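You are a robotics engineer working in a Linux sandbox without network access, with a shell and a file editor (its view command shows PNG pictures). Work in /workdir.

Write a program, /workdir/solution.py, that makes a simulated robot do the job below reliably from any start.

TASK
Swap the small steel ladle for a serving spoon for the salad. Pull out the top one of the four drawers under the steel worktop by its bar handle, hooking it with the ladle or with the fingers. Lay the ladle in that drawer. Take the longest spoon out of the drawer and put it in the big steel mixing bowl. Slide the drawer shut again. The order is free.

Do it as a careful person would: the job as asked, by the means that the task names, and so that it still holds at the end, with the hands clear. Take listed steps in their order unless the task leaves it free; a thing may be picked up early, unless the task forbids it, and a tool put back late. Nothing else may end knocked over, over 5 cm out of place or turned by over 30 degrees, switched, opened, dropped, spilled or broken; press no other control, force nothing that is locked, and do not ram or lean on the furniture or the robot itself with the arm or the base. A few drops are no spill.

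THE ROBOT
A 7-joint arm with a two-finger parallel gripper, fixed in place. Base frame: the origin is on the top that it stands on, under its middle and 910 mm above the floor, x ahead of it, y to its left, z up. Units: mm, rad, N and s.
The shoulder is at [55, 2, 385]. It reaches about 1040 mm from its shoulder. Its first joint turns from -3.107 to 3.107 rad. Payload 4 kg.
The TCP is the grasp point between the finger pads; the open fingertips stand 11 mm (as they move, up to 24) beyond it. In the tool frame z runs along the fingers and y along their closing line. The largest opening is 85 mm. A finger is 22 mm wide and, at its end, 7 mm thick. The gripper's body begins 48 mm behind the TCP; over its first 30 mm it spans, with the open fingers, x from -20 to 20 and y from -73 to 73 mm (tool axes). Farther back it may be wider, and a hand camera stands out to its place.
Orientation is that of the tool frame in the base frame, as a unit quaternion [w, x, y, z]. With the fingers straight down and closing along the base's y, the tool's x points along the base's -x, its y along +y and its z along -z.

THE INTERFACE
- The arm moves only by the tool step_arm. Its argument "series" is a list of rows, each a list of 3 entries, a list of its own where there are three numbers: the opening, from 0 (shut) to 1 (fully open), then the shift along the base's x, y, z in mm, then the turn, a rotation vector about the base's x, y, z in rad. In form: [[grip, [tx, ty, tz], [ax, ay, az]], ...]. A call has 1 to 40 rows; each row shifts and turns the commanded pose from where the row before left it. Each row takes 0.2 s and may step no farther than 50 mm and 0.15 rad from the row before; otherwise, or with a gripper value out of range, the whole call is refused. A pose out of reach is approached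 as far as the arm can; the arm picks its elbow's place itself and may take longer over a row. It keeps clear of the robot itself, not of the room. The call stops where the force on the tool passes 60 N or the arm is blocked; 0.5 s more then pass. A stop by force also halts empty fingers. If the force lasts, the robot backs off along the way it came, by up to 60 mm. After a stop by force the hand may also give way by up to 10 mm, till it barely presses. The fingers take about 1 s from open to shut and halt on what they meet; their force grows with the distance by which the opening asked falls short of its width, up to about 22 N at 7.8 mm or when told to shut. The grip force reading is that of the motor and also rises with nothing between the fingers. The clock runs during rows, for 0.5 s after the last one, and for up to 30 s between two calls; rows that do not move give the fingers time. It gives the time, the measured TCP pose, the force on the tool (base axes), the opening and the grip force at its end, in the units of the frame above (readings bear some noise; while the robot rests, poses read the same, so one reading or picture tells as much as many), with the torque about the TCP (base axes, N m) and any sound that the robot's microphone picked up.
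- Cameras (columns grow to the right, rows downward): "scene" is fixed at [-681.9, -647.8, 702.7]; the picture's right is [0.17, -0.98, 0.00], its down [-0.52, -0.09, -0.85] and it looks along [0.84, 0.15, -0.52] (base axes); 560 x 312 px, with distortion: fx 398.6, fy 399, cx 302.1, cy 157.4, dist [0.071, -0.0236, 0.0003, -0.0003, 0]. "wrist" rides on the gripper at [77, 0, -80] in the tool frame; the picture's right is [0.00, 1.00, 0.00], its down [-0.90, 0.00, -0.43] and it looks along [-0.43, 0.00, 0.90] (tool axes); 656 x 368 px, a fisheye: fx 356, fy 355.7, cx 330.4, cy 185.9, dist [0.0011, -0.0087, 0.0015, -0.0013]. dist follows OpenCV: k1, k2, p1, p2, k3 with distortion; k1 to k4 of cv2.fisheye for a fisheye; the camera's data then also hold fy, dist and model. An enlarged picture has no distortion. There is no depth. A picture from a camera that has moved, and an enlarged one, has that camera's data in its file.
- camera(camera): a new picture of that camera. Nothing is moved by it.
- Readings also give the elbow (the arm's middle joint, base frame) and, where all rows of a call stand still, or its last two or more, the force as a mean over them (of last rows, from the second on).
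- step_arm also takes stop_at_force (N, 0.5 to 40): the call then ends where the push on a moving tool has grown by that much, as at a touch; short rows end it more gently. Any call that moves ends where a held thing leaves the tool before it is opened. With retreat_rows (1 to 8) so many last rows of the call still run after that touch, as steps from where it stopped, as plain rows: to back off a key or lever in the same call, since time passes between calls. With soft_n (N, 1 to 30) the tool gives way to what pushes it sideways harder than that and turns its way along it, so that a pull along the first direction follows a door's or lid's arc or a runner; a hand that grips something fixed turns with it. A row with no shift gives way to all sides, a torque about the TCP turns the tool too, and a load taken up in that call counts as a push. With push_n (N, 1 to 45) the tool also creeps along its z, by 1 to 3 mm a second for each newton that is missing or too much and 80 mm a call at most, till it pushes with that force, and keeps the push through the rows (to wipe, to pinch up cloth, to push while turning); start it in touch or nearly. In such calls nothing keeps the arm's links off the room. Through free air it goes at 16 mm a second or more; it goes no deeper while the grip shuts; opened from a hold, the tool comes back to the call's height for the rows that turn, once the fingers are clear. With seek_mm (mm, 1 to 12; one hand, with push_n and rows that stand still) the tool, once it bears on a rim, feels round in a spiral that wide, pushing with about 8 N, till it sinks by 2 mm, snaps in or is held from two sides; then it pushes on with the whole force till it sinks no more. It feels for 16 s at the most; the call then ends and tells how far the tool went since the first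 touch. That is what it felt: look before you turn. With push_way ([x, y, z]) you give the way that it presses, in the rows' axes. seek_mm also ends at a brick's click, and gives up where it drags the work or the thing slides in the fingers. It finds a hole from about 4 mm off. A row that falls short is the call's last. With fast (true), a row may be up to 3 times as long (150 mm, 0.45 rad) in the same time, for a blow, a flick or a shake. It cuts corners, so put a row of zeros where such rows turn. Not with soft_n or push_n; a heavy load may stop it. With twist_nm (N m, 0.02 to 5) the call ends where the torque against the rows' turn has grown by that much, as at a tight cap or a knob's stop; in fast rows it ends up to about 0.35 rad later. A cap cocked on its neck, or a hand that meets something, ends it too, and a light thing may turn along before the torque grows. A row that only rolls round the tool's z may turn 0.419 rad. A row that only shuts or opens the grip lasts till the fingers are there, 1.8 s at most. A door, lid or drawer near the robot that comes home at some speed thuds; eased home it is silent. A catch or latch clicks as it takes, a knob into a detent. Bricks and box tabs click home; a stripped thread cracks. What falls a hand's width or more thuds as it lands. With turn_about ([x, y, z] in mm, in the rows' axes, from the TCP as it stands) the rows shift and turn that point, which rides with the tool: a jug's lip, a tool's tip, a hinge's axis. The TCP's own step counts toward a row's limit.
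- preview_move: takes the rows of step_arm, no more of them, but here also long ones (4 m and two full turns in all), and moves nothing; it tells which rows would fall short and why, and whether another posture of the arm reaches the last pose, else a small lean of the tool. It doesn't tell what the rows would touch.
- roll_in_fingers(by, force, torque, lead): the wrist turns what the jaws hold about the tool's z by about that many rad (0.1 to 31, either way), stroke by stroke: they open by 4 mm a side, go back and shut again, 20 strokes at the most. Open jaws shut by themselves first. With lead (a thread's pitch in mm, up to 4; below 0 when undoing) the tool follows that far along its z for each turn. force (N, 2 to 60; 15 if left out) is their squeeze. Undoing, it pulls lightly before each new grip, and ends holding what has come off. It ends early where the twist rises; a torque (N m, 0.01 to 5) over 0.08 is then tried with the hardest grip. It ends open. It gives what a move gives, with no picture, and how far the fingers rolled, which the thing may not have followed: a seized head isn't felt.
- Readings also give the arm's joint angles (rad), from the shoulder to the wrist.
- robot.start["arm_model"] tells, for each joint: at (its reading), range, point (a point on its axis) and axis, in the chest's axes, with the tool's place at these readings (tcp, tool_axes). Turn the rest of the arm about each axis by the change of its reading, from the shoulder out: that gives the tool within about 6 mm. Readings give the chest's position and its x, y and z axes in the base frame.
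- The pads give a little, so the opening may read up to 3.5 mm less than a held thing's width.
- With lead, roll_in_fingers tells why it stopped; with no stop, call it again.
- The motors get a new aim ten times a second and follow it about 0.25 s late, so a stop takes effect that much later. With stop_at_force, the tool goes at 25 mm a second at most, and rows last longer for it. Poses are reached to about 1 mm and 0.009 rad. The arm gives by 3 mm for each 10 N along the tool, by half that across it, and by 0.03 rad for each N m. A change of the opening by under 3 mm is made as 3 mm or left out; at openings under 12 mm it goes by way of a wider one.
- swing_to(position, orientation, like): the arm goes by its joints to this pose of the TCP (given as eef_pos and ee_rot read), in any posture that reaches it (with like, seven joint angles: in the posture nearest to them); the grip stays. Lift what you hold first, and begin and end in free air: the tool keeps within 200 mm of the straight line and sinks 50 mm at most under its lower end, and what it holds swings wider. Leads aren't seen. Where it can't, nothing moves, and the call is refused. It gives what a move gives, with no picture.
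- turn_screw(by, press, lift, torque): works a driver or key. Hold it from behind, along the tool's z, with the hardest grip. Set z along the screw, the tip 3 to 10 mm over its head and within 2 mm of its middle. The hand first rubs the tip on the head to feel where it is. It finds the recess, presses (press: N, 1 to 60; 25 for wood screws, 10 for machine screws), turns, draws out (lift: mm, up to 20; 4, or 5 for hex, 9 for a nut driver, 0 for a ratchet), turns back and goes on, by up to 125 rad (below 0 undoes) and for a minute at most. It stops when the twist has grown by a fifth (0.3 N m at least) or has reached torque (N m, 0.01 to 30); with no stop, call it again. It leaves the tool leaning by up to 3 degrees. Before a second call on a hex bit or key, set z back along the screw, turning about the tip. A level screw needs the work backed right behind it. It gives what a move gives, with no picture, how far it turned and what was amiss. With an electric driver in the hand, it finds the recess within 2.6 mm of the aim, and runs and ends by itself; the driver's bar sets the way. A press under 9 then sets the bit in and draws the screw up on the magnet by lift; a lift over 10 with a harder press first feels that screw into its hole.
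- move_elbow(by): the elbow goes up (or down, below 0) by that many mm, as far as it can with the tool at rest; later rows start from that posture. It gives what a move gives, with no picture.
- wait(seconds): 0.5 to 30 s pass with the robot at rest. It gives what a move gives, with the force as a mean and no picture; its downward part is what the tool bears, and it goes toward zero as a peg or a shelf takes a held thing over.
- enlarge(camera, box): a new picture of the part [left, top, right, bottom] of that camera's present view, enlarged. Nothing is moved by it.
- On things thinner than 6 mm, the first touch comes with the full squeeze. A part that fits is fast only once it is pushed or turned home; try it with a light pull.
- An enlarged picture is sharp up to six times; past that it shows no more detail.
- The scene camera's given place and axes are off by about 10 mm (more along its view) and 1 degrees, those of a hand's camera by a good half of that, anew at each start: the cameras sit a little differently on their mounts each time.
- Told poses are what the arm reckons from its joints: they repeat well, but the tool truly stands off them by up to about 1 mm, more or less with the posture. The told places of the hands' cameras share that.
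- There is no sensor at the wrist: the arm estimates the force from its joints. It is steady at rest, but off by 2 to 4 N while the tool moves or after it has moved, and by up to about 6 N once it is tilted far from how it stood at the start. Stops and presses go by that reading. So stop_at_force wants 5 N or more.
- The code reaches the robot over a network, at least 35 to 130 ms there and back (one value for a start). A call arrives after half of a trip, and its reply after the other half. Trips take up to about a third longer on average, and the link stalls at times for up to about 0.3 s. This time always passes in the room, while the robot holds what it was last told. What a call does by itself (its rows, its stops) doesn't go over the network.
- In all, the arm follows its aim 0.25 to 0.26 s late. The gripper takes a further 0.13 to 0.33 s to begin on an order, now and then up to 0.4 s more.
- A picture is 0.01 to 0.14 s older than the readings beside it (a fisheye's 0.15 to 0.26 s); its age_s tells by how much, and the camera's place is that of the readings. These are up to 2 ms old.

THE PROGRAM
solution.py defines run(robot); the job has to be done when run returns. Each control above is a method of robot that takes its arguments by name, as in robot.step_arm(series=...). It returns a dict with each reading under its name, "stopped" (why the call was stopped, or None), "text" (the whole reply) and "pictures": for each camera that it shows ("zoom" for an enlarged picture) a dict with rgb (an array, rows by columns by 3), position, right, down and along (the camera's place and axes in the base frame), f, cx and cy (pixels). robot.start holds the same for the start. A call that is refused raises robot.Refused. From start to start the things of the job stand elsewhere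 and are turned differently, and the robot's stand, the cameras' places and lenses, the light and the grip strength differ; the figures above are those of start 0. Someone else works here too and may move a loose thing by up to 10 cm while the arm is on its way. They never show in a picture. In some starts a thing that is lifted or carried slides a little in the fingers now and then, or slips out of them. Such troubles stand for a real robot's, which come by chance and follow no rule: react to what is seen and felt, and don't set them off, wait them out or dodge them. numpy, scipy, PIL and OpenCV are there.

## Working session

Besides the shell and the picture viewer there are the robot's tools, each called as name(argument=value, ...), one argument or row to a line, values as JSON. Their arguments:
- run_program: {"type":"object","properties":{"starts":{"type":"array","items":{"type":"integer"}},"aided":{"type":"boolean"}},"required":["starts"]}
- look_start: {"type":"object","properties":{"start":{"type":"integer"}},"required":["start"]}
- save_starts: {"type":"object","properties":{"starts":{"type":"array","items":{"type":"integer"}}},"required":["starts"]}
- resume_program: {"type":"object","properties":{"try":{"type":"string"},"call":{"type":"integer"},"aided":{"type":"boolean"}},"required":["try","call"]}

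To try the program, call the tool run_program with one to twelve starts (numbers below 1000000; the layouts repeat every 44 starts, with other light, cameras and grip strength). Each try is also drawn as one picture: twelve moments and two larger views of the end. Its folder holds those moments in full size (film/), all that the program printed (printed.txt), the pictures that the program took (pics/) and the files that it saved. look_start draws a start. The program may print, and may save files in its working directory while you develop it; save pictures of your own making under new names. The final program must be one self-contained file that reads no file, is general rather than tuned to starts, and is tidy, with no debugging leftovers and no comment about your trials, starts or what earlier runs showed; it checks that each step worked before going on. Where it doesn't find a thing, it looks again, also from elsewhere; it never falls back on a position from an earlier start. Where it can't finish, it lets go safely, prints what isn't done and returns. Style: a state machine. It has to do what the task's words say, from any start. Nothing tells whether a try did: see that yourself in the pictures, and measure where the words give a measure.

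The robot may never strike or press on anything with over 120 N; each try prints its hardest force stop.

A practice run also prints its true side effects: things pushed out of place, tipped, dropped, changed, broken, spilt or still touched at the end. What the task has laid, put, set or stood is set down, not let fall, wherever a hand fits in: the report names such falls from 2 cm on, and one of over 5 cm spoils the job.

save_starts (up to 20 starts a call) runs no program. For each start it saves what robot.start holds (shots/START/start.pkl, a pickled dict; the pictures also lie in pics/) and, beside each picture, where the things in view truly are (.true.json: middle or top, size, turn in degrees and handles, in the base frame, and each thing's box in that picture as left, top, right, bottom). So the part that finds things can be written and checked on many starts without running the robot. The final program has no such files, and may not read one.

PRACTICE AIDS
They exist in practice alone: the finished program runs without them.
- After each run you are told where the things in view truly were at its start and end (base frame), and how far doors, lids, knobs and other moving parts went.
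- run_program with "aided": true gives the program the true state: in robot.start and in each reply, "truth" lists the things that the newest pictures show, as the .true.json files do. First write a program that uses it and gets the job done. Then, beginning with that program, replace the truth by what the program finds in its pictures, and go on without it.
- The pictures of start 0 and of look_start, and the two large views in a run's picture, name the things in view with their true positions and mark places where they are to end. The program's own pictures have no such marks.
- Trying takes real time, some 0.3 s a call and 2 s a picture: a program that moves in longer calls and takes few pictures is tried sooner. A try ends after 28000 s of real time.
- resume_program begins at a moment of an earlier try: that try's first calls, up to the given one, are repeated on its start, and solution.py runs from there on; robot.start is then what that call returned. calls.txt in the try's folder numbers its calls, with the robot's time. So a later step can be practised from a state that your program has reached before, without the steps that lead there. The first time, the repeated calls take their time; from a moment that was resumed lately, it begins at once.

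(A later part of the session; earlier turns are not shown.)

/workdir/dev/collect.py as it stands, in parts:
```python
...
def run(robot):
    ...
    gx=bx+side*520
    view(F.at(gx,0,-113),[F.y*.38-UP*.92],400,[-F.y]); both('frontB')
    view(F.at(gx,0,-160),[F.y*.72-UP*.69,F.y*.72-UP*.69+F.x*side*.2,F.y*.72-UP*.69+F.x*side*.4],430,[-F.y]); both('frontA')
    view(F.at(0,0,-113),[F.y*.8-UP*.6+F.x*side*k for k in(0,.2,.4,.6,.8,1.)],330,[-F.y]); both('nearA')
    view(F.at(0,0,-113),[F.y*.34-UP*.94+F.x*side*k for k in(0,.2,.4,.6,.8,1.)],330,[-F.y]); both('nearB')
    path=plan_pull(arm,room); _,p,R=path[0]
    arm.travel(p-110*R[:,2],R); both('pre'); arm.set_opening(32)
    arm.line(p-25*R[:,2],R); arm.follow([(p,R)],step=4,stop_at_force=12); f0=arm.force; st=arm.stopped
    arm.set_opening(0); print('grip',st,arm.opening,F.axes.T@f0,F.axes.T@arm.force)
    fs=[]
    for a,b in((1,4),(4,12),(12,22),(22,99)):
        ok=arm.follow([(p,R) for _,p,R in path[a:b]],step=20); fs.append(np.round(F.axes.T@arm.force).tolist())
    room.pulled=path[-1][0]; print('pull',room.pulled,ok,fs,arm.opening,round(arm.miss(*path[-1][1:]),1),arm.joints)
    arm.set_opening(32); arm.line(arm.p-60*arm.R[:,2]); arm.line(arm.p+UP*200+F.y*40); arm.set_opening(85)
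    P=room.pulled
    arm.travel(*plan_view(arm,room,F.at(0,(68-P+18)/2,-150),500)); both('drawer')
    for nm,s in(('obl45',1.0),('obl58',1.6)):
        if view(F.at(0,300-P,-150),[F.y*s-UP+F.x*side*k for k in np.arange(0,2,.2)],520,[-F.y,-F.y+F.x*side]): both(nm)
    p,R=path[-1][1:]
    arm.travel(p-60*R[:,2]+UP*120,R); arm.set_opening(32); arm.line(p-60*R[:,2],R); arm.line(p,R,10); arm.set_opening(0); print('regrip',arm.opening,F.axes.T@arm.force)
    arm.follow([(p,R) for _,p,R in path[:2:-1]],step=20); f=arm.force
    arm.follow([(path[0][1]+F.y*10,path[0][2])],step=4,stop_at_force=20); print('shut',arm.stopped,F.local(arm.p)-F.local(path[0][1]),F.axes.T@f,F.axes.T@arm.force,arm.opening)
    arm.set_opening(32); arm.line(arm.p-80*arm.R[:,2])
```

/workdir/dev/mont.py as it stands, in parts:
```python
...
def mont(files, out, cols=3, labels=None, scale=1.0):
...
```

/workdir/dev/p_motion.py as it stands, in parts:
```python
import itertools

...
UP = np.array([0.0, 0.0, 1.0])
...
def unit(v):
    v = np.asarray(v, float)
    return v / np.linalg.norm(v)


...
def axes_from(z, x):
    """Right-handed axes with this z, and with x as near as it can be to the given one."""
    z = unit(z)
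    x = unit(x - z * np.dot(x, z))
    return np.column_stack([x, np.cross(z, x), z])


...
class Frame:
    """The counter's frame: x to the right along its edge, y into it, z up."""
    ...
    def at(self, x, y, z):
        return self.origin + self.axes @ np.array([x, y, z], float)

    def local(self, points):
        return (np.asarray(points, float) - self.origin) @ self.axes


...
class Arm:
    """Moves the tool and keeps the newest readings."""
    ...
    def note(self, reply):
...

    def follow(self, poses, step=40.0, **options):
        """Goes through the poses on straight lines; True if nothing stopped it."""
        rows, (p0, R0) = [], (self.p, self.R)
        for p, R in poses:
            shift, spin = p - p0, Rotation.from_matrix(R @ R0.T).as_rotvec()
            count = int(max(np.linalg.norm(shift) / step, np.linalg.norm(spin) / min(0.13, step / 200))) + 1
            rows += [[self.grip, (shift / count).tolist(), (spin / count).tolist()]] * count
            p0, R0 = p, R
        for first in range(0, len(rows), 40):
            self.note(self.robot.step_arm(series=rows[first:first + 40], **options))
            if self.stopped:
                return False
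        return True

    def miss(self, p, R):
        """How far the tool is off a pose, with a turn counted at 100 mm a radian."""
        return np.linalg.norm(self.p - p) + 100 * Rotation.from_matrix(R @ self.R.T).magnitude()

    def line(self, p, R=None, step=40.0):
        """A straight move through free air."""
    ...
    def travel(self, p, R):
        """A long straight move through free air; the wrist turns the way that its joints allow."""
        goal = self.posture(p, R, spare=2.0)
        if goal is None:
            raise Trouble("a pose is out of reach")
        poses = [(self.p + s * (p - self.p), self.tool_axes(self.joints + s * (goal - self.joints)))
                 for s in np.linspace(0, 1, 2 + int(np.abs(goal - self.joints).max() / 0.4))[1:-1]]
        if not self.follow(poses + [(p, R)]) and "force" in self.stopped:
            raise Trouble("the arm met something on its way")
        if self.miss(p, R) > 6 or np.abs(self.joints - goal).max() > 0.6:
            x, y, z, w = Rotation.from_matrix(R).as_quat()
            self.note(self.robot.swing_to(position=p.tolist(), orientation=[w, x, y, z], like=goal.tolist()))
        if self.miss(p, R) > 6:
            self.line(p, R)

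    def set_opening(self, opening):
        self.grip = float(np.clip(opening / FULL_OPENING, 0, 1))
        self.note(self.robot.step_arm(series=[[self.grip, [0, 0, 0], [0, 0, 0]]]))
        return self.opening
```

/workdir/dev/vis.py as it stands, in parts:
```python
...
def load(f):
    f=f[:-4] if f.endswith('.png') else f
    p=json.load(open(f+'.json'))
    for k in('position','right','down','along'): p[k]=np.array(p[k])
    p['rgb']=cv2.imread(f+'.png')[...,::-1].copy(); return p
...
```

```bash
cd /workdir && cat >> dev/vis.py <<'E'
import os
def run_data(d):
    L=json.load(open(d+'/log.json')); fs=sorted(glob.glob(d+'/pics/*.png'))[2:]
    out={}
    for e,f in zip(L['log'],fs): e['file']=f; out[e['tag']]=e
    T={t['name']:t for t in L['start']}
    return out,T,L
E
python3 - <<'E'
import sys; sys.path.insert(0,'dev')
from vis import *; from mont import mont
D,T,L=run_data('runs/009_start7'); print(list(D))
k=['frontAz','nearAz','nearBz','drawerz','obl45z','obl58z']
mont([D[t]['file'] for t in k],'dev/m.png',3,k,0.85)
for t in D['obl58z']['truth']: print(t)
E
sed -i '/if k==0:/,/else: arm.travel(p,R)/c\        arm.travel(p,R)' dev/collect.py; sed -n 20,26p dev/collect.py
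```

```text
['survey0', 'survey0z', 'survey1', 'survey1z', 'survey2', 'survey2z', 'bowl', 'bowlz', 'ladlefar', 'ladlefarz', 'ladle', 'ladlez', 'frontB', 'frontBz', 'frontA', 'frontAz', 'nearA', 'nearAz', 'nearB', 'nearBz', 'pre', 'prez', 'drawer', 'drawerz', 'obl45', 'obl45z', 'obl58', 'obl58z']
{'name': 'top drawer', 'centre': [550.0, 274.0, -131.0], 'handles': [[550.0, 519.0, -113.0]], 'moves': 'slides', 'axis': [0.0, 1.0, 0.0], 'now': 401.3, 'shut_open': [0.0, 475.0]}
{'name': 'sauce ladle', 'centre': [335.0, -55.0, 30.0], 'size': [201.0, 56.0, 59.0], 'yaw': -4.0, 'tilt': 0, 'foot_top_z': [0.0, 59.0], 'handles': [[297.0, -52.0, 19.0]]}
{'name': 'top drawer inside', 'top': [550.0, 208.0, -150.0], 'size': [509.0, 486.0], 'yaw': 180.0}
{'name': 'serving spoon', 'centre': [504.0, 164.0, -139.0], 'size': [268.0, 57.0, 21.0], 'yaw': -90.0, 'tilt': 0, 'foot_top_z': [-150.0, -128.0], 'handles': [[504.0, 202.0, -139.0]]}
{'name': 'steel mixing bowl', 'centre': [917.0, -69.0, 63.0], 'size': [260.0, 256.0, 125.0], 'yaw': 99.0, 'tilt': 0, 'foot_top_z': [0.0, 125.0]}
    sc=robot.start['pictures']['scene']; aim=sc['position']-sc['along']*sc['position'][2]/sc['along'][2]; a0=np.arctan2(aim[1],aim[0])
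    sh=arm.shoulder*[1,1,0]
    for k,da in enumerate((-0.45,0,0.45)):
        p,R=camera_pose(sh+heading(a0+da)*380+UP*600,-UP,heading(a0+da))
        arm.travel(p,R)
        both('survey%d'%k)
    side=np.sign(F.origin@F.x); bx=F.local([0,0,0])[0]
```

View /workdir/dev/m.png

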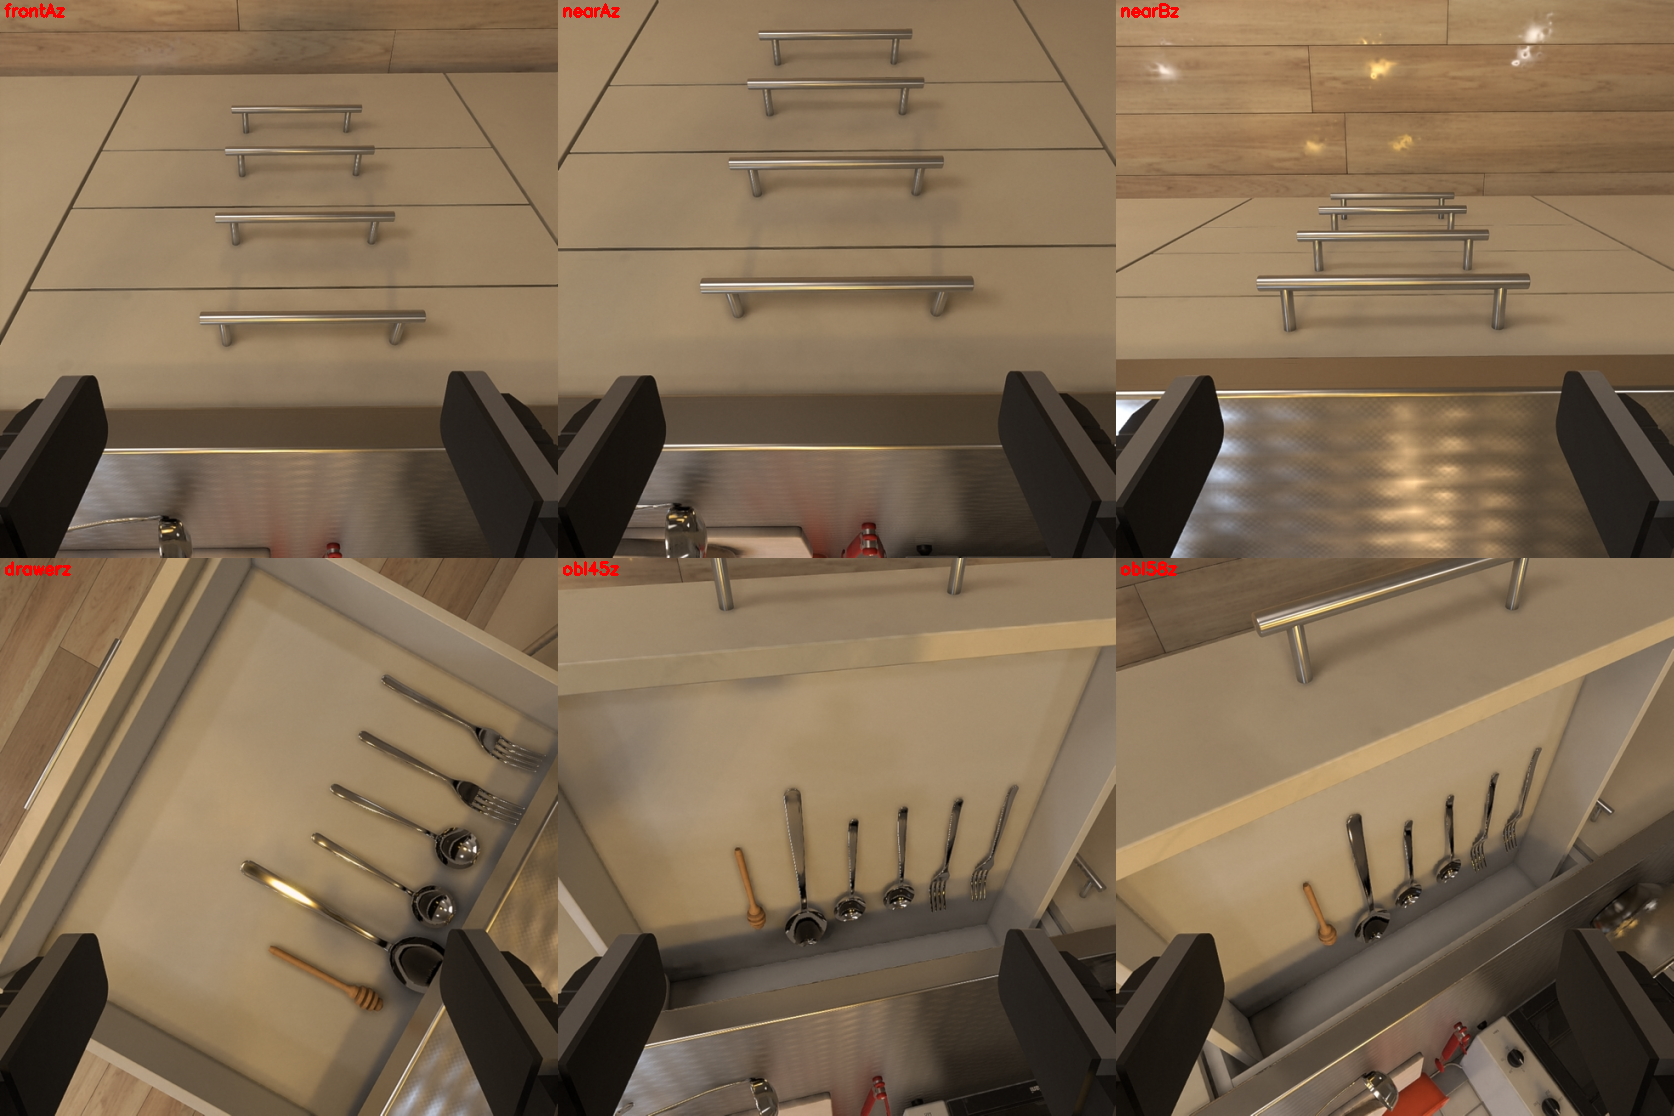

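```bash
cd /workdir && sed -i "s/print('shut',arm.stopped,/print('shut',arm.stopped and arm.stopped[:30],/; s/F.local(arm.p)-F.local(path\[0\]\[1\]),F.axes.T@f,F.axes.T@arm.force,arm.opening/np.round(F.local(arm.p)-F.local(path[0][1])),np.round(F.axes.T@arm.force)/; s/print('grip',st,arm.opening,F.axes.T@f0,F.axes.T@arm.force)/print('grip',st,arm.opening,end=' ')/; s/fs.append(np.round(F.axes.T@arm.force).tolist())/fs.append(int(F.y@arm.force))/; s/,arm.joints)$/,end=' ')/; s/print('regrip',arm.opening,F.axes.T@arm.force)/pass/" dev/collect.py && cat dev/p_motion.py dev/p_plan.py dev/collect.py > solution.py
```

```text
(no output)
```

run_program(
  starts=[4,0,9,18,22,23,24,28,32,37,38,39],
  aided=true,
)

```text
start 4: the program crashed; ended at 7 s after 5 calls; force stops 0; side effects: none; picture: runs/010_start4/film.png
truly, at the start (base frame, mm): top drawer middle [585.0, -405.0, -131.0], slid to 0.0 (shut 0.0, open 475.0); sauce ladle middle [639.0, -664.0, 30.0], turned 148.0 degrees; steel mixing bowl middle [431.0, -375.0, 63.0], turned -45.0 degrees
truly, at the end (base frame, mm): top drawer middle [585.0, -405.0, -131.0], slid to 0.0 (shut 0.0, open 475.0); sauce ladle middle [639.0, -664.0, 30.0], turned 148.0 degrees; steel mixing bowl middle [431.0, -375.0, 63.0], turned -45.0 degrees
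truly, parts that move: top drawer slides from 0 (shut) to 475 (open) mm: 0 at the start, 0 to 0 on the way, 0 at the end
Traceback (most recent call last):
  File "solution.py", line 334, in run
    arm.travel(p,R)
    ~~~~~~~~~~^^^^^
  File "solution.py", line 194, in travel
    self.note(self.robot.swing_to(position=p.tolist(), orientation=[w, x, y, z], like=goal.tolist()))
              ~~~~~~~~~~~~~~~~~~~^^^^^^^^^^^^^^^^^^^^^^^^^^^^^^^^^^^^^^^^^^^^^^^^^^^^^^^^^^^^^^^^^^^
Refused: it found no way there; nothing moved

start 0: the program crashed; ended at 4 s after 2 calls; force stops 0; side effects: none; picture: runs/010_start0/film.png
truly, at the start (base frame, mm): top drawer middle [549.0, -370.0, -131.0], slid to 0.0 (shut 0.0, open 475.0); sauce ladle middle [613.0, -463.0, 30.0], turned 138.0 degrees; steel mixing bowl middle [254.0, -158.0, 63.0], turned 144.0 degrees
truly, at the end (base frame, mm): top drawer middle [549.0, -370.0, -131.0], slid to 0.0 (shut 0.0, open 475.0); sauce ladle middle [613.0, -463.0, 30.0], turned 138.0 degrees; steel mixing bowl middle [254.0, -158.0, 63.0], turned 144.0 degrees
truly, parts that move: top drawer slides from 0 (shut) to 475 (open) mm: 0 at the start, 0 to 0 on the way, 0 at the end
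Traceback (most recent call last):
  File "solution.py", line 334, in run
    arm.travel(p,R)
    ~~~~~~~~~~^^^^^
  File "solution.py", line 194, in travel
    self.note(self.robot.swing_to(position=p.tolist(), orientation=[w, x, y, z], like=goal.tolist()))
              ~~~~~~~~~~~~~~~~~~~^^^^^^^^^^^^^^^^^^^^^^^^^^^^^^^^^^^^^^^^^^^^^^^^^^^^^^^^^^^^^^^^^^^
Refused: it found no way there; nothing moved

start 9: the program crashed; ended at 3 s after 2 calls; force stops 0; side effects: none; picture: runs/010_start9/film.png
truly, at the start (base frame, mm): top drawer middle [479.0, -370.0, -131.0], slid to 0.0 (shut 0.0, open 475.0); sauce ladle middle [572.0, -636.0, 30.0], turned -75.0 degrees; steel mixing bowl middle [204.0, -226.0, 63.0], turned 38.0 degrees; toaster oven door middle [381.0, 25.0, 143.0], turned to -0.0 degrees (shut 0.0, open 88.0); toaster oven temperature dial middle [526.0, -141.0, 192.0], turned to 0.0 degrees (shut 0.0, open 270.0)
truly, at the end (base frame, mm): top drawer middle [479.0, -370.0, -131.0], slid to 0.0 (shut 0.0, open 475.0); sauce ladle middle [572.0, -636.0, 30.0], turned -75.0 degrees; steel mixing bowl middle [204.0, -226.0, 63.0], turned 38.0 degrees
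truly, parts that move: top drawer slides from 0 (shut) to 475 (open) mm: 0 at the start, 0 to 0 on the way, 0 at the end; toaster oven door turns from 0 (shut) to 88 (open) degrees: -0 at the start, -0 to -0 on the way, -0 at the end; toaster oven temperature dial turns from 0 (shut) to 270 (open) degrees: 0 at the start, 0 to 0 on the way, 0 at the end
Traceback (most recent call last):
  File "solution.py", line 334, in run
    arm.travel(p,R)
    ~~~~~~~~~~^^^^^
  File "solution.py", line 194, in travel
    self.note(self.robot.swing_to(position=p.tolist(), orientation=[w, x, y, z], like=goal.tolist()))
              ~~~~~~~~~~~~~~~~~~~^^^^^^^^^^^^^^^^^^^^^^^^^^^^^^^^^^^^^^^^^^^^^^^^^^^^^^^^^^^^^^^^^^^
Refused: it found no way there; nothing moved

start 18: the program crashed; ended at 6 s after 5 calls; force stops 0; side effects: none; picture: runs/010_start18/film.png
truly, at the start (base frame, mm): top drawer middle [585.0, -405.0, -131.0], slid to 0.0 (shut 0.0, open 475.0); sauce ladle middle [676.0, -588.0, 30.0], turned -10.0 degrees; steel mixing bowl middle [431.0, -375.0, 63.0], turned -45.0 degrees
truly, at the end (base frame, mm): top drawer middle [585.0, -405.0, -131.0], slid to 0.0 (shut 0.0, open 475.0); sauce ladle middle [676.0, -588.0, 30.0], turned -10.0 degrees; steel mixing bowl middle [431.0, -375.0, 63.0], turned -45.0 degrees
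truly, parts that move: top drawer slides from 0 (shut) to 475 (open) mm: 0 at the start, 0 to 0 on the way, 0 at the end
Traceback (most recent call last):
  File "solution.py", line 334, in run
    arm.travel(p,R)
    ~~~~~~~~~~^^^^^
  File "solution.py", line 194, in travel
    self.note(self.robot.swing_to(position=p.tolist(), orientation=[w, x, y, z], like=goal.tolist()))
              ~~~~~~~~~~~~~~~~~~~^^^^^^^^^^^^^^^^^^^^^^^^^^^^^^^^^^^^^^^^^^^^^^^^^^^^^^^^^^^^^^^^^^^
Refused: it found no way there; nothing moved

start 22: the program ran to its end; ended at 96 s after 69 calls; force stops 0; side effects: none; picture: runs/010_start22/film.png
truly, at the start (base frame, mm): top drawer middle [441.0, 549.0, -131.0], slid to 0.0 (shut 0.0, open 475.0); sauce ladle middle [561.0, 562.0, 30.0], turned 143.0 degrees; steel mixing bowl middle [240.0, 330.0, 63.0], turned -83.0 degrees
truly, at the end (base frame, mm): top drawer middle [441.0, 549.0, -131.0], slid to 0.0 (shut 0.0, open 475.0); sauce ladle middle [561.0, 562.0, 30.0], turned 143.0 degrees; serving spoon middle [566.0, 615.0, -139.0], turned 135.0 degrees; steel mixing bowl middle [240.0, 330.0, 63.0], turned -83.0 degrees; fork middle [390.0, 431.0, -139.0], turned 134.0 degrees; fork middle [429.0, 482.0, -139.0], turned 136.0 degrees; soup spoon middle [483.0, 517.0, -140.0], turned 137.0 degrees; soup spoon middle [522.0, 568.0, -140.0], turned 133.0 degrees; second drawer middle [441.0, 549.0, -275.0], slid to 0.0 (shut 0.0, open 475.0); honey dipper middle [641.0, 631.0, -138.0], turned 137.0 degrees
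truly, parts that move: top drawer slides from 0 (shut) to 475 (open) mm: 0 at the start, 0 to 298.1 on the way, 0 at the end; toaster oven temperature dial turns from 0 (shut) to 270 (open) degrees: 0 at the start, 0 to 0 on the way, 0 at the end; toaster oven door turns from 0 (shut) to 88 (open) degrees: -0 at the start, -0 to -0 on the way, -0 at the end; toaster oven timer dial turns from 0 (shut) to 270 (open) degrees: 0 at the start, 0 to 0 on the way, 0 at the end; second drawer slides from 0 (shut) to 475 (open) mm: 0 at the start, 0 to 0 on the way, 0 at the end; third drawer slides from 0 (shut) to 475 (open) mm: 0 at the start, 0 to 0 on the way, 0 at the end
grip None 12.0 pull 300.0 True [-2, 3, 5, 20] 12.0 9.7 shut None [-1.  2. -0.] [ -2. -10.   3.]

start 23: the program crashed; ended at 3 s after 2 calls; force stops 0; side effects: none; picture: runs/010_start23/film.png
truly, at the start (base frame, mm): top drawer middle [479.0, -370.0, -131.0], slid to 0.0 (shut 0.0, open 475.0); sauce ladle middle [495.0, -519.0, 30.0], turned -141.0 degrees; steel mixing bowl middle [310.0, -173.0, 63.0], turned -146.0 degrees; toaster oven door middle [381.0, 25.0, 143.0], turned to -0.0 degrees (shut 0.0, open 88.0); toaster oven temperature dial middle [526.0, -141.0, 192.0], turned to 0.0 degrees (shut 0.0, open 270.0)
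truly, at the end (base frame, mm): top drawer middle [479.0, -370.0, -131.0], slid to 0.0 (shut 0.0, open 475.0); sauce ladle middle [495.0, -519.0, 30.0], turned -141.0 degrees; steel mixing bowl middle [310.0, -173.0, 63.0], turned -146.0 degrees
truly, parts that move: top drawer slides from 0 (shut) to 475 (open) mm: 0 at the start, 0 to 0 on the way, 0 at the end; toaster oven door turns from 0 (shut) to 88 (open) degrees: -0 at the start, -0 to -0 on the way, -0 at the end; toaster oven temperature dial turns from 0 (shut) to 270 (open) degrees: 0 at the start, 0 to 0 on the way, 0 at the end
Traceback (most recent call last):
  File "solution.py", line 334, in run
    arm.travel(p,R)
    ~~~~~~~~~~^^^^^
  File "solution.py", line 194, in travel
    self.note(self.robot.swing_to(position=p.tolist(), orientation=[w, x, y, z], like=goal.tolist()))
              ~~~~~~~~~~~~~~~~~~~^^^^^^^^^^^^^^^^^^^^^^^^^^^^^^^^^^^^^^^^^^^^^^^^^^^^^^^^^^^^^^^^^^^
Refused: it found no way there; nothing moved

start 24: the program ran to its end; ended at 96 s after 66 calls; force stops 1, the hardest at 60 N; side effects: none; picture: runs/010_start24/film.png
truly, at the start (base frame, mm): top drawer middle [549.0, 370.0, -131.0], slid to 0.0 (shut 0.0, open 475.0); sauce ladle middle [419.0, 303.0, 30.0], turned 46.0 degrees; steel mixing bowl middle [594.0, 588.0, 63.0], turned -48.0 degrees
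truly, at the end (base frame, mm): top drawer middle [549.0, 370.0, -131.0], slid to 0.0 (shut 0.0, open 475.0); sauce ladle middle [419.0, 303.0, 30.0], turned 46.0 degrees; serving spoon middle [666.0, 288.0, -139.0], turned -124.0 degrees; steel mixing bowl middle [594.0, 588.0, 63.0], turned -48.0 degrees; honey dipper middle [386.0, 287.0, -138.0], turned -43.0 degrees; soup spoon middle [491.0, 363.0, -140.0], turned -47.0 degrees; soup spoon middle [531.0, 414.0, -140.0], turned -43.0 degrees; fork middle [584.0, 450.0, -139.0], turned -44.0 degrees; fork middle [623.0, 501.0, -139.0], turned -46.0 degrees; second drawer middle [549.0, 370.0, -275.0], slid to 0.0 (shut 0.0, open 475.0)
truly, parts that move: top drawer slides from 0 (shut) to 475 (open) mm: 0 at the start, 0 to 294.9 on the way, 0 at the end; toaster oven temperature dial turns from 0 (shut) to 270 (open) degrees: 0 at the start, 0 to 0 on the way, 0 at the end; toaster oven timer dial turns from 0 (shut) to 270 (open) degrees: 0 at the start, 0 to 0 on the way, 0 at the end; second drawer slides from 0 (shut) to 475 (open) mm: 0 at the start, 0 to 0 on the way, 0 at the end; third drawer slides from 0 (shut) to 475 (open) mm: 0 at the start, 0 to 0 on the way, 0 at the end
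grip None 11.6 pull 300.0 True [23, 5, 1, 5] 12.1 8.3 shut None [ 3. -1.  1.] [-0. -6. -2.]

start 28: the program crashed; ended at 10 s after 8 calls; force stops 0; side effects: none; picture: runs/010_start28/film.png
truly, at the start (base frame, mm): top drawer middle [-77.0, 600.0, -131.0], slid to 0.0 (shut 0.0, open 475.0); sauce ladle middle [24.0, 898.0, 30.0], turned -16.0 degrees; steel mixing bowl middle [51.0, 571.0, 63.0], turned -89.0 degrees
truly, at the end (base frame, mm): top drawer middle [-77.0, 600.0, -131.0], slid to 0.0 (shut 0.0, open 475.0); sauce ladle middle [24.0, 898.0, 30.0], turned -16.0 degrees; steel mixing bowl middle [51.0, 571.0, 63.0], turned -89.0 degrees
truly, parts that move: top drawer slides from 0 (shut) to 475 (open) mm: 0 at the start, 0 to 0 on the way, 0 at the end
Traceback (most recent call last):
  File "solution.py", line 334, in run
    arm.travel(p,R)
    ~~~~~~~~~~^^^^^
  File "solution.py", line 194, in travel
    self.note(self.robot.swing_to(position=p.tolist(), orientation=[w, x, y, z], like=goal.tolist()))
              ~~~~~~~~~~~~~~~~~~~^^^^^^^^^^^^^^^^^^^^^^^^^^^^^^^^^^^^^^^^^^^^^^^^^^^^^^^^^^^^^^^^^^^
Refused: it found no way there; nothing moved

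start 32: the program crashed; ended at 5 s after 2 calls; force stops 0; side effects: none; picture: runs/010_start32/film.png
truly, at the start (base frame, mm): top drawer middle [585.0, -405.0, -131.0], slid to 0.0 (shut 0.0, open 475.0); sauce ladle middle [560.0, -595.0, 30.0], turned -109.0 degrees; steel mixing bowl middle [340.0, -289.0, 63.0], turned 35.0 degrees; toaster oven temperature dial middle [632.0, -176.0, 192.0], turned to 0.0 degrees (shut 0.0, open 270.0); toaster oven door middle [487.0, -10.0, 143.0], turned to -0.0 degrees (shut 0.0, open 88.0); toaster oven timer dial middle [632.0, -176.0, 94.0], turned to 0.0 degrees (shut 0.0, open 270.0)
truly, at the end (base frame, mm): top drawer middle [585.0, -405.0, -131.0], slid to 0.0 (shut 0.0, open 475.0); sauce ladle middle [560.0, -595.0, 30.0], turned -109.0 degrees; steel mixing bowl middle [340.0, -289.0, 63.0], turned 35.0 degrees
truly, parts that move: top drawer slides from 0 (shut) to 475 (open) mm: 0 at the start, 0 to 0 on the way, 0 at the end; toaster oven temperature dial turns from 0 (shut) to 270 (open) degrees: 0 at the start, 0 to 0 on the way, 0 at the end; toaster oven door turns from 0 (shut) to 88 (open) degrees: -0 at the start, -0 to -0 on the way, -0 at the end; toaster oven timer dial turns from 0 (shut) to 270 (open) degrees: 0 at the start, 0 to 0 on the way, 0 at the end
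Traceback (most recent call last):
  File "solution.py", line 334, in run
    arm.travel(p,R)
    ~~~~~~~~~~^^^^^
  File "solution.py", line 194, in travel
    self.note(self.robot.swing_to(position=p.tolist(), orientation=[w, x, y, z], like=goal.tolist()))
              ~~~~~~~~~~~~~~~~~~~^^^^^^^^^^^^^^^^^^^^^^^^^^^^^^^^^^^^^^^^^^^^^^^^^^^^^^^^^^^^^^^^^^^
Refused: it found no way there; nothing moved

start 37: the program crashed; ended at 6 s after 2 calls; force stops 0; side effects: none; picture: runs/010_start37/film.png
truly, at the start (base frame, mm): top drawer middle [750.0, 127.0, -131.0], slid to 0.0 (shut 0.0, open 475.0); sauce ladle middle [959.0, 45.0, 30.0], turned 150.0 degrees; steel mixing bowl middle [448.0, 31.0, 63.0], turned -79.0 degrees; toaster oven temperature dial middle [622.0, 323.0, 192.0], turned to 0.0 degrees (shut 0.0, open 270.0)
truly, at the end (base frame, mm): top drawer middle [750.0, 127.0, -131.0], slid to 0.0 (shut 0.0, open 475.0); sauce ladle middle [959.0, 45.0, 30.0], turned 150.0 degrees; steel mixing bowl middle [448.0, 31.0, 63.0], turned -79.0 degrees
truly, parts that move: top drawer slides from 0 (shut) to 475 (open) mm: 0 at the start, 0 to 0 on the way, 0 at the end; toaster oven temperature dial turns from 0 (shut) to 270 (open) degrees: 0 at the start, 0 to 0 on the way, 0 at the end
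Traceback (most recent call last):
  File "solution.py", line 334, in run
    arm.travel(p,R)
    ~~~~~~~~~~^^^^^
  File "solution.py", line 194, in travel
    self.note(self.robot.swing_to(position=p.tolist(), orientation=[w, x, y, z], like=goal.tolist()))
              ~~~~~~~~~~~~~~~~~~~^^^^^^^^^^^^^^^^^^^^^^^^^^^^^^^^^^^^^^^^^^^^^^^^^^^^^^^^^^^^^^^^^^^
Refused: it found no way there; nothing moved

start 38: the program crashed; ended at 3 s after 2 calls; force stops 0; side effects: none; picture: runs/010_start38/film.png
truly, at the start (base frame, mm): top drawer middle [479.0, -370.0, -131.0], slid to 0.0 (shut 0.0, open 475.0); sauce ladle middle [575.0, -636.0, 30.0], turned 157.0 degrees; steel mixing bowl middle [268.0, -231.0, 63.0], turned -42.0 degrees; toaster oven door middle [381.0, 25.0, 143.0], turned to -0.0 degrees (shut 0.0, open 88.0); toaster oven temperature dial middle [526.0, -141.0, 192.0], turned to 0.0 degrees (shut 0.0, open 270.0)
truly, at the end (base frame, mm): top drawer middle [479.0, -370.0, -131.0], slid to 0.0 (shut 0.0, open 475.0); sauce ladle middle [575.0, -636.0, 30.0], turned 157.0 degrees; steel mixing bowl middle [268.0, -231.0, 63.0], turned -42.0 degrees
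truly, parts that move: top drawer slides from 0 (shut) to 475 (open) mm: 0 at the start, 0 to 0 on the way, 0 at the end; toaster oven door turns from 0 (shut) to 88 (open) degrees: -0 at the start, -0 to -0 on the way, -0 at the end; toaster oven temperature dial turns from 0 (shut) to 270 (open) degrees: 0 at the start, 0 to 0 on the way, 0 at the end
Traceback (most recent call last):
  File "solution.py", line 334, in run
    arm.travel(p,R)
    ~~~~~~~~~~^^^^^
  File "solution.py", line 194, in travel
    self.note(self.robot.swing_to(position=p.tolist(), orientation=[w, x, y, z], like=goal.tolist()))
              ~~~~~~~~~~~~~~~~~~~^^^^^^^^^^^^^^^^^^^^^^^^^^^^^^^^^^^^^^^^^^^^^^^^^^^^^^^^^^^^^^^^^^^
Refused: it found no way there; nothing moved

start 39: the program ran to its end; ended at 109 s after 69 calls; force stops 0; side effects: none; picture: runs/010_start39/film.png
truly, at the start (base frame, mm): top drawer middle [550.0, -127.0, -131.0], slid to 0.0 (shut 0.0, open 475.0); sauce ladle middle [295.0, -45.0, 30.0], turned -112.0 degrees; steel mixing bowl middle [680.0, -40.0, 63.0], turned -180.0 degrees
truly, at the end (base frame, mm): top drawer middle [550.0, -127.0, -131.0], slid to 0.0 (shut 0.0, open 475.0); sauce ladle middle [295.0, -45.0, 30.0], turned -112.0 degrees; serving spoon middle [356.0, -84.0, -139.0], turned -94.0 degrees; steel mixing bowl middle [680.0, -40.0, 63.0], turned -180.0 degrees; honey dipper middle [440.0, -157.0, -138.0], turned -88.0 degrees; second drawer middle [550.0, -127.0, -275.0], slid to 0.0 (shut 0.0, open 475.0); soup spoon middle [568.0, -162.0, -140.0], turned -92.0 degrees; soup spoon middle [632.0, -154.0, -140.0], turned -88.0 degrees; fork middle [696.0, -162.0, -139.0], turned -90.0 degrees
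truly, parts that move: top drawer slides from 0 (shut) to 475 (open) mm: 0 at the start, 0 to 401.4 on the way, 0 at the end; toaster oven temperature dial turns from 0 (shut) to 270 (open) degrees: 0 at the start, 0 to 0 on the way, 0 at the end; toaster oven timer dial turns from 0 (shut) to 270 (open) degrees: 0 at the start, 0 to 0 on the way, 0 at the end; second drawer slides from 0 (shut) to 475 (open) mm: 0 at the start, 0 to 0 on the way, 0 at the end; third drawer slides from 0 (shut) to 475 (open) mm: 0 at the start, 0 to 0 on the way, 0 at the end
grip None 11.6 pull 400.0 True [0, 4, 3, 6] 11.6 2.3 shut None [ 0. -0. -0.] [  7. -16.   2.]
```

```bash
cd /workdir && cat > dev/spy.py <<'E'
import json as _json
class Spy:
    def __init__(s,robot):
        s._r=robot; s.start=robot.start; s.Refused=robot.Refused; s._f=open('spy.txt','w'); s._n=0
    def __getattr__(s,name):
        fn=getattr(s._r,name)
        def call(**kw):
            s._n+=1
            a={k:v for k,v in kw.items() if k!='series'}
            if 'series' in kw: a['n']=len(kw['series']); a['d']=np.round(np.sum([r[1] for r in kw['series']],0)).tolist(); a['g']=round(kw['series'][-1][0],2)
            a={k:(np.round(v,2).tolist() if isinstance(v,list) else v) for k,v in a.items()}
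            try: o=fn(**kw)
            except Exception as e:
                s._f.write(f'{s._n} {name} {a} REFUSED {e}\n'); s._f.flush(); raise
            extra=[l for l in o['text'].split('\n') if l.split(':')[0] not in('clock','eef_pos','ee_rot','ft_force','ft_torque','opening','finger_force','joint angles','elbow','chest position','chest axes',"joints allow a turn about the tool's z of")]
            if 'eef_pos' in o: s._f.write(f"{s._n} {name} {a} -> t{o['clock']} {o['eef_pos']} F{o['ft_force']} o{o['opening']} q{np.round(o['joint angles'],2).tolist()} {extra}\n")
            else: s._f.write(f'{s._n} {name} {a}\n')
            s._f.flush(); return o
        return call
_run=run
def run(robot):
    try: _run(Spy(robot))
    except Exception as e:
        import traceback; print('CRASH',repr(e),[f'{f.name}:{f.lineno}' for f in traceback.extract_tb(e.__traceback__) if 'solution' in f.filename])
E
cat dev/p_motion.py dev/p_plan.py dev/collect.py dev/spy.py > solution.py
```

```text
(no output)
```

run_program(
  starts=[0,24],
  aided=true,
)

```text
start 0: the program ran to its end; ended at 4 s after 2 calls; force stops 0; side effects: none; picture: runs/011_start0/film.png
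truly, at the start (base frame, mm): top drawer middle [549.0, -370.0, -131.0], slid to 0.0 (shut 0.0, open 475.0); sauce ladle middle [613.0, -463.0, 30.0], turned 138.0 degrees; steel mixing bowl middle [254.0, -158.0, 63.0], turned 144.0 degrees
truly, at the end (base frame, mm): top drawer middle [549.0, -370.0, -131.0], slid to 0.0 (shut 0.0, open 475.0); sauce ladle middle [613.0, -463.0, 30.0], turned 138.0 degrees; steel mixing bowl middle [254.0, -158.0, 63.0], turned 144.0 degrees
truly, parts that move: top drawer slides from 0 (shut) to 475 (open) mm: 0 at the start, 0 to 0 on the way, 0 at the end
CRASH Refused('it found no way there; nothing moved') ['run:389', 'run:334', 'travel:194', 'call:379']

start 24: the program ran to its end; ended at 91 s after 65 calls; force stops 0; side effects: none; picture: runs/011_start24/film.png
truly, at the start (base frame, mm): top drawer middle [549.0, 370.0, -131.0], slid to 0.0 (shut 0.0, open 475.0); sauce ladle middle [419.0, 303.0, 30.0], turned 46.0 degrees; steel mixing bowl middle [594.0, 588.0, 63.0], turned -48.0 degrees
truly, at the end (base frame, mm): top drawer middle [549.0, 370.0, -131.0], slid to 0.0 (shut 0.0, open 475.0); sauce ladle middle [419.0, 303.0, 30.0], turned 46.0 degrees; serving spoon middle [667.0, 287.0, -139.0], turned -125.0 degrees; steel mixing bowl middle [594.0, 588.0, 63.0], turned -48.0 degrees; honey dipper middle [385.0, 288.0, -138.0], turned -43.0 degrees; soup spoon middle [492.0, 362.0, -140.0], turned -47.0 degrees; soup spoon middle [532.0, 413.0, -140.0], turned -43.0 degrees; fork middle [585.0, 449.0, -139.0], turned -44.0 degrees; fork middle [624.0, 500.0, -139.0], turned -46.0 degrees; second drawer middle [549.0, 370.0, -275.0], slid to 0.0 (shut 0.0, open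 475.0)
truly, parts that move: top drawer slides from 0 (shut) to 475 (open) mm: 0 at the start, 0 to 298.1 on the way, 0 at the end; toaster oven temperature dial turns from 0 (shut) to 270 (open) degrees: 0 at the start, 0 to 0 on the way, 0 at the end; toaster oven timer dial turns from 0 (shut) to 270 (open) degrees: 0 at the start, 0 to 0 on the way, 0 at the end; second drawer slides from 0 (shut) to 475 (open) mm: 0 at the start, 0 to 0 on the way, 0 at the end; third drawer slides from 0 (shut) to 475 (open) mm: 0 at the start, 0 to 0 on the way, 0 at the end
grip None 11.6 pull 300.0 True [22, 4, -18, 7] 12.1 3.7 shut None [ 0. -1. -0.] [  4. -11.   3.]
```

```bash
cd /workdir && cat runs/011_start0/spy.txt; grep -v -e camera runs/011_start24/spy.txt | tail -n +13 | cut -c1-330
```

```text
1 step_arm {'n': 16, 'd': [265.0, 124.0, 130.0], 'g': 1.0} -> t4.2 [171.3, -325.3, 495.2] F[0.3, 0.3, 1.1] o85.1 q[-1.9, -0.28, -0.44, 1.87, -0.23, 1.09, 0.26] []
2 swing_to {'position': [171.59, -326.28, 494.64], 'orientation': [0.13, 0.79, -0.57, 0.18], 'like': [-1.24, -0.25, 0.0, 1.88, -0.0, 1.06, 0.0]} REFUSED it found no way there; nothing moved
35 step_arm {'n': 1, 'd': [0, 0, 0], 'g': 0.38} -> t39.1 [263.5, 517.5, -40.6] F[0.0, -1.8, -0.6] o32.5 q[1.88, 1.44, 0.4, 1.44, 0.86, 0.65, -1.57] ['mean force: [-0.08, -1.67, -0.66]']
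36 step_arm {'n': 3, 'd': [66.0, 3.0, -52.0], 'g': 0.38} -> t40.3 [329.0, 521.1, -92.6] F[-0.3, -1.4, 1.0] o32.5 q[1.78, 1.58, 0.46, 1.33, 0.89, 0.56, -1.58] []
37 step_arm {'stop_at_force': 12, 'n': 7, 'd': [20.0, 0.0, -15.0], 'g': 0.38} -> t42.3 [349.0, 520.9, -107.5] F[-2.5, -1.7, 0.7] o32.5 q[1.75, 1.62, 0.47, 1.29, 0.9, 0.54, -1.58] []
38 step_arm {'n': 1, 'd': [0, 0, 0], 'g': 0.0} -> t43.9 [348.0, 522.1, -108.3] F[-2.6, 0.4, 0.0] o11.6 q[1.75, 1.62, 0.47, 1.29, 0.9, 0.54, -1.58] ['mean force: [-2.32, -0.79, 0.22]']
39 step_arm {'n': 3, 'd': [-21.0, 21.0, 0.0], 'g': 0.0} -> t45.0 [346.0, 524.3, -108.4] F[15.2, -17.0, 1.7] o12.1 q[1.73, 1.62, 0.44, 1.24, 0.87, 0.62, -1.52] []
40 step_arm {'n': 9, 'd': [-75.0, 75.0, 1.0], 'g': 0.0} -> t47.4 [256.9, 613.0, -106.9] F[1.4, -4.3, 2.1] o11.6 q[1.75, 1.61, 0.31, 1.01, 0.78, 0.74, -1.43] []
41 step_arm {'n': 10, 'd': [-55.0, 56.0, 0.0], 'g': 0.0} -> t50.0 [200.5, 669.4, -105.1] F[-4.7, 22.0, -9.0] o12.1 q[1.74, 1.58, 0.24, 0.92, 0.73, 0.69, -1.44] []
42 step_arm {'n': 9, 'd': [-63.0, 63.0, -2.0], 'g': 0.0} -> t52.4 [138.6, 731.2, -104.3] F[1.6, -8.4, 10.0] o12.1 q[1.76, 1.77, 0.16, 0.37, 0.64, 1.03, -1.25] []
43 step_arm {'n': 1, 'd': [0, 0, 0], 'g': 0.38} -> t54.3 [135.1, 735.8, -107.8] F[0.3, -2.1, -0.1] o31.6 q[1.77, 1.74, 0.18, 0.45, 0.66, 0.95, -1.31] ['mean force: [1.52, -0.85, 0.71]']
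44 step_arm {'n': 2, 'd': [-36.0, -14.0, 46.0], 'g': 0.38} -> t55.3 [99.4, 720.9, -61.4] F[0.2, -1.6, 1.1] o31.6 q[1.84, 1.59, 0.19, 0.68, 0.66, 0.91, -1.39] []
45 step_arm {'n': 6, 'd': [28.0, -28.0, 200.0], 'g': 0.38} -> t57.2 [127.5, 692.6, 138.2] F[0.6, -0.2, 1.5] o31.6 q[1.83, 1.12, 0.16, 1.1, 0.71, 0.91, -1.32] []
46 step_arm {'n': 1, 'd': [0, 0, 0], 'g': 1.0} -> t58.8 [127.3, 692.6, 137.9] F[0.6, -0.3, 1.1] o84.8 q[1.83, 1.13, 0.16, 1.1, 0.71, 0.91, -1.32] ['mean force: [0.58, -0.35, 1.15]']
47 step_arm {'n': 8, 'd': [160.0, -107.0, 107.0], 'g': 1.0} -> t61.1 [287.7, 585.8, 245.0] F[1.2, 0.3, 0.0] o84.8 q[0.98, 0.68, -0.36, 1.6, 0.5, 0.49, -0.4] []
50 step_arm {'n': 12, 'd': [-144.0, 100.0, -81.0], 'g': 1.0} -> t64.4 [142.9, 687.1, 164.1] F[-0.3, -0.3, 1.7] o84.8 q[1.55, 1.34, -0.38, 0.38, 0.72, 1.6, 0.62] []
53 step_arm {'n': 4, 'd': [-88.0, -21.0, -80.0], 'g': 1.0} -> t66.0 [55.4, 666.3, 83.4] F[-1.1, -2.5, 1.0] o84.8 q[1.83, 1.44, -0.19, 0.57, 0.87, 1.49, 0.1] []
56 step_arm {'n': 12, 'd': [46.0, 54.0, -24.0], 'g': 1.0} -> t69.2 [102.5, 720.6, 59.3] F[0.7, -1.1, 1.2] o84.8 q[1.78, 1.36, -0.01, 0.82, 0.84, 1.05, -1.35] []
57 step_arm {'n': 1, 'd': [0, 0, 0], 'g': 0.38} -> t70.9 [102.0, 720.6, 59.2] F[1.1, -0.8, 1.1] o32.0 q[1.78, 1.36, -0.01, 0.82, 0.84, 1.05, -1.35] ['mean force: [1.09, -0.89, 1.05]']
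58 step_arm {'n': 3, 'd': [-0.0, -1.0, -120.0], 'g': 0.38} -> t72.9 [102.2, 720.2, -59.1] F[-0.2, 0.5, -0.4] o32.0 q[1.79, 1.61, 0.01, 0.61, 0.82, 1.01, -1.37] []
59 step_arm {'n': 7, 'd': [36.0, 12.0, -48.0], 'g': 0.38} -> t74.8 [136.5, 732.2, -106.0] F[-0.5, 0.5, 2.6] o32.0 q[1.73, 1.77, 0.01, 0.37, 0.8, 1.04, -1.27] []
60 step_arm {'n': 1, 'd': [0, 0, 0], 'g': 0.0} -> t76.4 [140.4, 729.0, -106.1] F[1.1, -8.1, 6.9] o12.1 q[1.73, 1.78, 0.01, 0.34, 0.8, 1.07, -1.25] ['mean force: [-0.05, 0.49, 3.4]']
61 step_arm {'n': 28, 'd': [187.0, -186.0, -2.0], 'g': 0.0} -> t82.6 [322.9, 546.3, -107.8] F[-4.3, -0.7, 2.0] o11.6 q[1.68, 1.58, 0.29, 1.23, 1.08, 0.68, -1.65] []
62 step_arm {'stop_at_force': 20, 'n': 12, 'd': [33.0, -32.0, -0.0], 'g': 0.0} -> t85.6 [347.7, 521.8, -108.1] F[-10.3, 4.9, 3.2] o11.6 q[1.68, 1.59, 0.34, 1.3, 1.12, 0.62, -1.7] ['heard: click']
63 step_arm {'n': 1, 'd': [0, 0, 0], 'g': 0.38} -> t88.5 [347.9, 520.8, -109.2] F[1.1, -2.5, 2.2] o32.0 q[1.66, 1.6, 0.32, 1.27, 1.1, 0.66, -1.66] ['mean force: [0.17, -3.53, 2.78]']
64 step_arm {'n': 3, 'd': [-63.0, -2.0, 50.0], 'g': 0.38} -> t89.7 [295.1, 509.3, -59.9] F[1.0, -0.9, 0.2] o32.0 q[1.77, 1.47, 0.3, 1.43, 1.08, 0.68, -1.7] []
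65 step_arm {'n': 1, 'd': [-10.0, 9.0, 1.0], 'g': 0.38} -> t90.5 [284.9, 519.0, -59.9] F[2.4, -0.8, 0.2] o32.0 q[1.77, 1.47, 0.28, 1.39, 1.05, 0.72, -1.66] []
```

```bash
cd /workdir && python3 - <<'E'
s=open('dev/p_motion.py').read()
s=s.replace('''        if self.miss(p, R) > 6 or np.abs(self.joints - goal).max() > 0.6:
            x, y, z, w = Rotation.from_matrix(R).as_quat()
            self.note(self.robot.swing_to(position=p.tolist(), orientation=[w, x, y, z], like=goal.tolist()))
''','''        if self.miss(p, R) > 6 or np.abs(self.joints - goal).max() > 0.8:
            x, y, z, w = Rotation.from_matrix(R).as_quat()
            with contextlib.suppress(self.robot.Refused):
                self.note(self.robot.swing_to(position=p.tolist(), orientation=[w, x, y, z], like=goal.tolist()))
''').replace("import itertools","import contextlib\nimport itertools")
s=s.replace('''    def follow(self, poses, step=40.0, **options):
        """Goes through the poses on straight lines; True if nothing stopped it."""
        rows, (p0, R0) = [], (self.p, self.R)''','''    def follow(self, poses, step=40.0, start=None, **options):
        """Goes through the poses on straight lines; True if nothing stopped it.

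        A tool under load stands off its commanded pose: start then gives that pose.
        """
        rows, (p0, R0) = [], start or (self.p, self.R)''')
open('dev/p_motion.py','w').write(s)
E
cat > dev/probe.py <<'E'
def run(robot):
    arm=Arm(robot)
    T={t['name']:t for t in robot.start['truth']}
    d=T['top drawer']; F=Frame(d['handles'][0],-np.array(d['axis'])); side=np.sign(F.origin@F.x)
    def probe(name,start,end,R):
        arm.line(F.at(*start),R)
        arm.follow([(F.at(*end),R)],step=2,stop_at_force=5)
        print(name,np.round(F.local(arm.p),1),bool(arm.stopped))
        arm.line(F.at(*start),R)
    R=axes_from(-UP,-F.y)
    arm.travel(F.at(-150,-60,250),R); arm.set_opening(0); arm.line(F.at(-150,-40,100))
    for z in(-5,-25,-45,-65,-75,-85,-95,-110,-130,-170): probe('depth',(-150,-40,z),(-150,15,z),R)
    arm.line(F.at(-150,-100,0))
    z=unit(F.x*.5*side+F.y*.6-UP*.62); R=axes_from(z,F.x*side); g=F.at(-30*side,0,-113)-8*z
    arm.travel(g-60*z,R); arm.set_opening(32); arm.line(g,R,10); arm.set_opening(0)
    for k in range(6):
        arm.follow([(g-F.y*8*(k+1),R)],step=2.1,start=(g-F.y*8*k,R)); print('pull',8*(k+1),np.round(F.local(arm.p)-F.local(g),1),np.round(F.axes.T@arm.force),arm.stopped)
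    arm.follow([(g-F.y*230,R)],step=20,start=(g-F.y*48,R)); arm.set_opening(32); arm.line(arm.p-50*z); arm.line(arm.p+UP*150); arm.set_opening(0)
    now=[t for t in robot.camera(camera='wrist')['truth'] if t['name']=='top drawer'][0]['now']
    F=Frame(F.at(0,-now,0),F.y); Rv=axes_from(-UP,F.x)
    arm.travel(F.at(-150,50,30),Rv)
    probe('panel top',(-150,45,0),(-150,45,-40),Rv)
    probe('inner top',(-150,70,0),(-150,70,-70),Rv)
    arm.line(F.at(-150,135,30))
    probe('floor',(-150,135,-110),(-150,135,-140),Rv)
    arm.line(F.at(-150,135,30)); Rv=axes_from(-UP,-F.y)
    arm.travel(F.at(-262,150,30),Rv)
    probe('side top',(-262,150,0),(-262,150,-70),Rv)
    probe('side inner',(-225,150,-60),(-262,150,-60),Rv)
E
cat dev/p_motion.py dev/p_plan.py dev/probe.py dev/spy.py > solution.py
```

```text
(no output)
```

run_program(
  starts=[25],
  aided=true,
)

```text
start 25: the program ran to its end; ended at 113 s after 63 calls; force stops 0; side effects: none; picture: runs/012_start25/film.png
truly, at the start (base frame, mm): top drawer middle [650.0, 127.0, -131.0], slid to 0.0 (shut 0.0, open 475.0); sauce ladle middle [864.0, -55.0, 30.0], turned 173.0 degrees; steel mixing bowl middle [309.0, 130.0, 63.0], turned -177.0 degrees
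truly, at the end (base frame, mm): top drawer middle [650.0, -99.0, -131.0], slid to 226.2 (shut 0.0, open 475.0); sauce ladle middle [864.0, -55.0, 30.0], turned 173.0 degrees; top drawer inside top [650.0, -33.0, -150.0], turned 0.0 degrees; serving spoon middle [696.0, -44.0, -139.0], turned 90.0 degrees; steel mixing bowl middle [309.0, 130.0, 63.0], turned -177.0 degrees; fork middle [504.0, -36.0, -139.0], turned 90.0 degrees; fork middle [440.0, -44.0, -139.0], turned 88.0 degrees; soup spoon middle [568.0, -44.0, -140.0], turned 92.0 degrees; soup spoon middle [632.0, -36.0, -140.0], turned 88.0 degrees; honey dipper middle [760.0, -36.0, -138.0], turned 92.0 degrees
truly, parts that move: top drawer slides from 0 (shut) to 475 (open) mm: 0 at the start, 0 to 226.2 on the way, 226.2 at the end; second drawer slides from 0 (shut) to 475 (open) mm: 0 at the start, 0 to 0 on the way, 0 at the end; toaster oven timer dial turns from 0 (shut) to 270 (open) degrees: 0 at the start, 0 to 0 on the way, 0 at the end; third drawer slides from 0 (shut) to 475 (open) mm: 0 at the start, 0 to 0 on the way, 0 at the end
depth [-150.2    6.9   -4.8] True
depth [-149.2    3.2  -24.9] True
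depth [-150.    1.  -45.] True
depth [-149.6  -23.6  -65. ] True
depth [-150.    -1.1  -75.3] True
depth [-149.7  -34.9  -85.4] True
depth [-150.  -35.  -95.] True
depth [-150.1  -34.6 -109.8] True
depth [-150.2  -35.1 -130.3] True
depth [-149.9  -18.4 -169.8] True
pull 8 [-0.3 -1.1  0.3] [1. 8. 6.] None
pull 16 [-0.3 -2.4  0.4] [ 3. 15.  6.] None
pull 24 [-0.3 -7.8  0.4] [ 1. 17.  8.] None
pull 32 [ -0.3 -27.6   0.5] [1. 6. 5.] None
pull 40 [ -0.5 -35.6   0.5] [-0.  7.  5.] None
pull 48 [ -0.6 -43.1   0.5] [-0.  8.  4.] None
panel top [-150.4   45.9  -19.1] True
inner top [-150.1   70.8  -49.2] True
floor [-150.   134.8 -125.9] True
CRASH Trouble('a pose is out of reach') ['run:366', 'run:342', 'travel:191']
```

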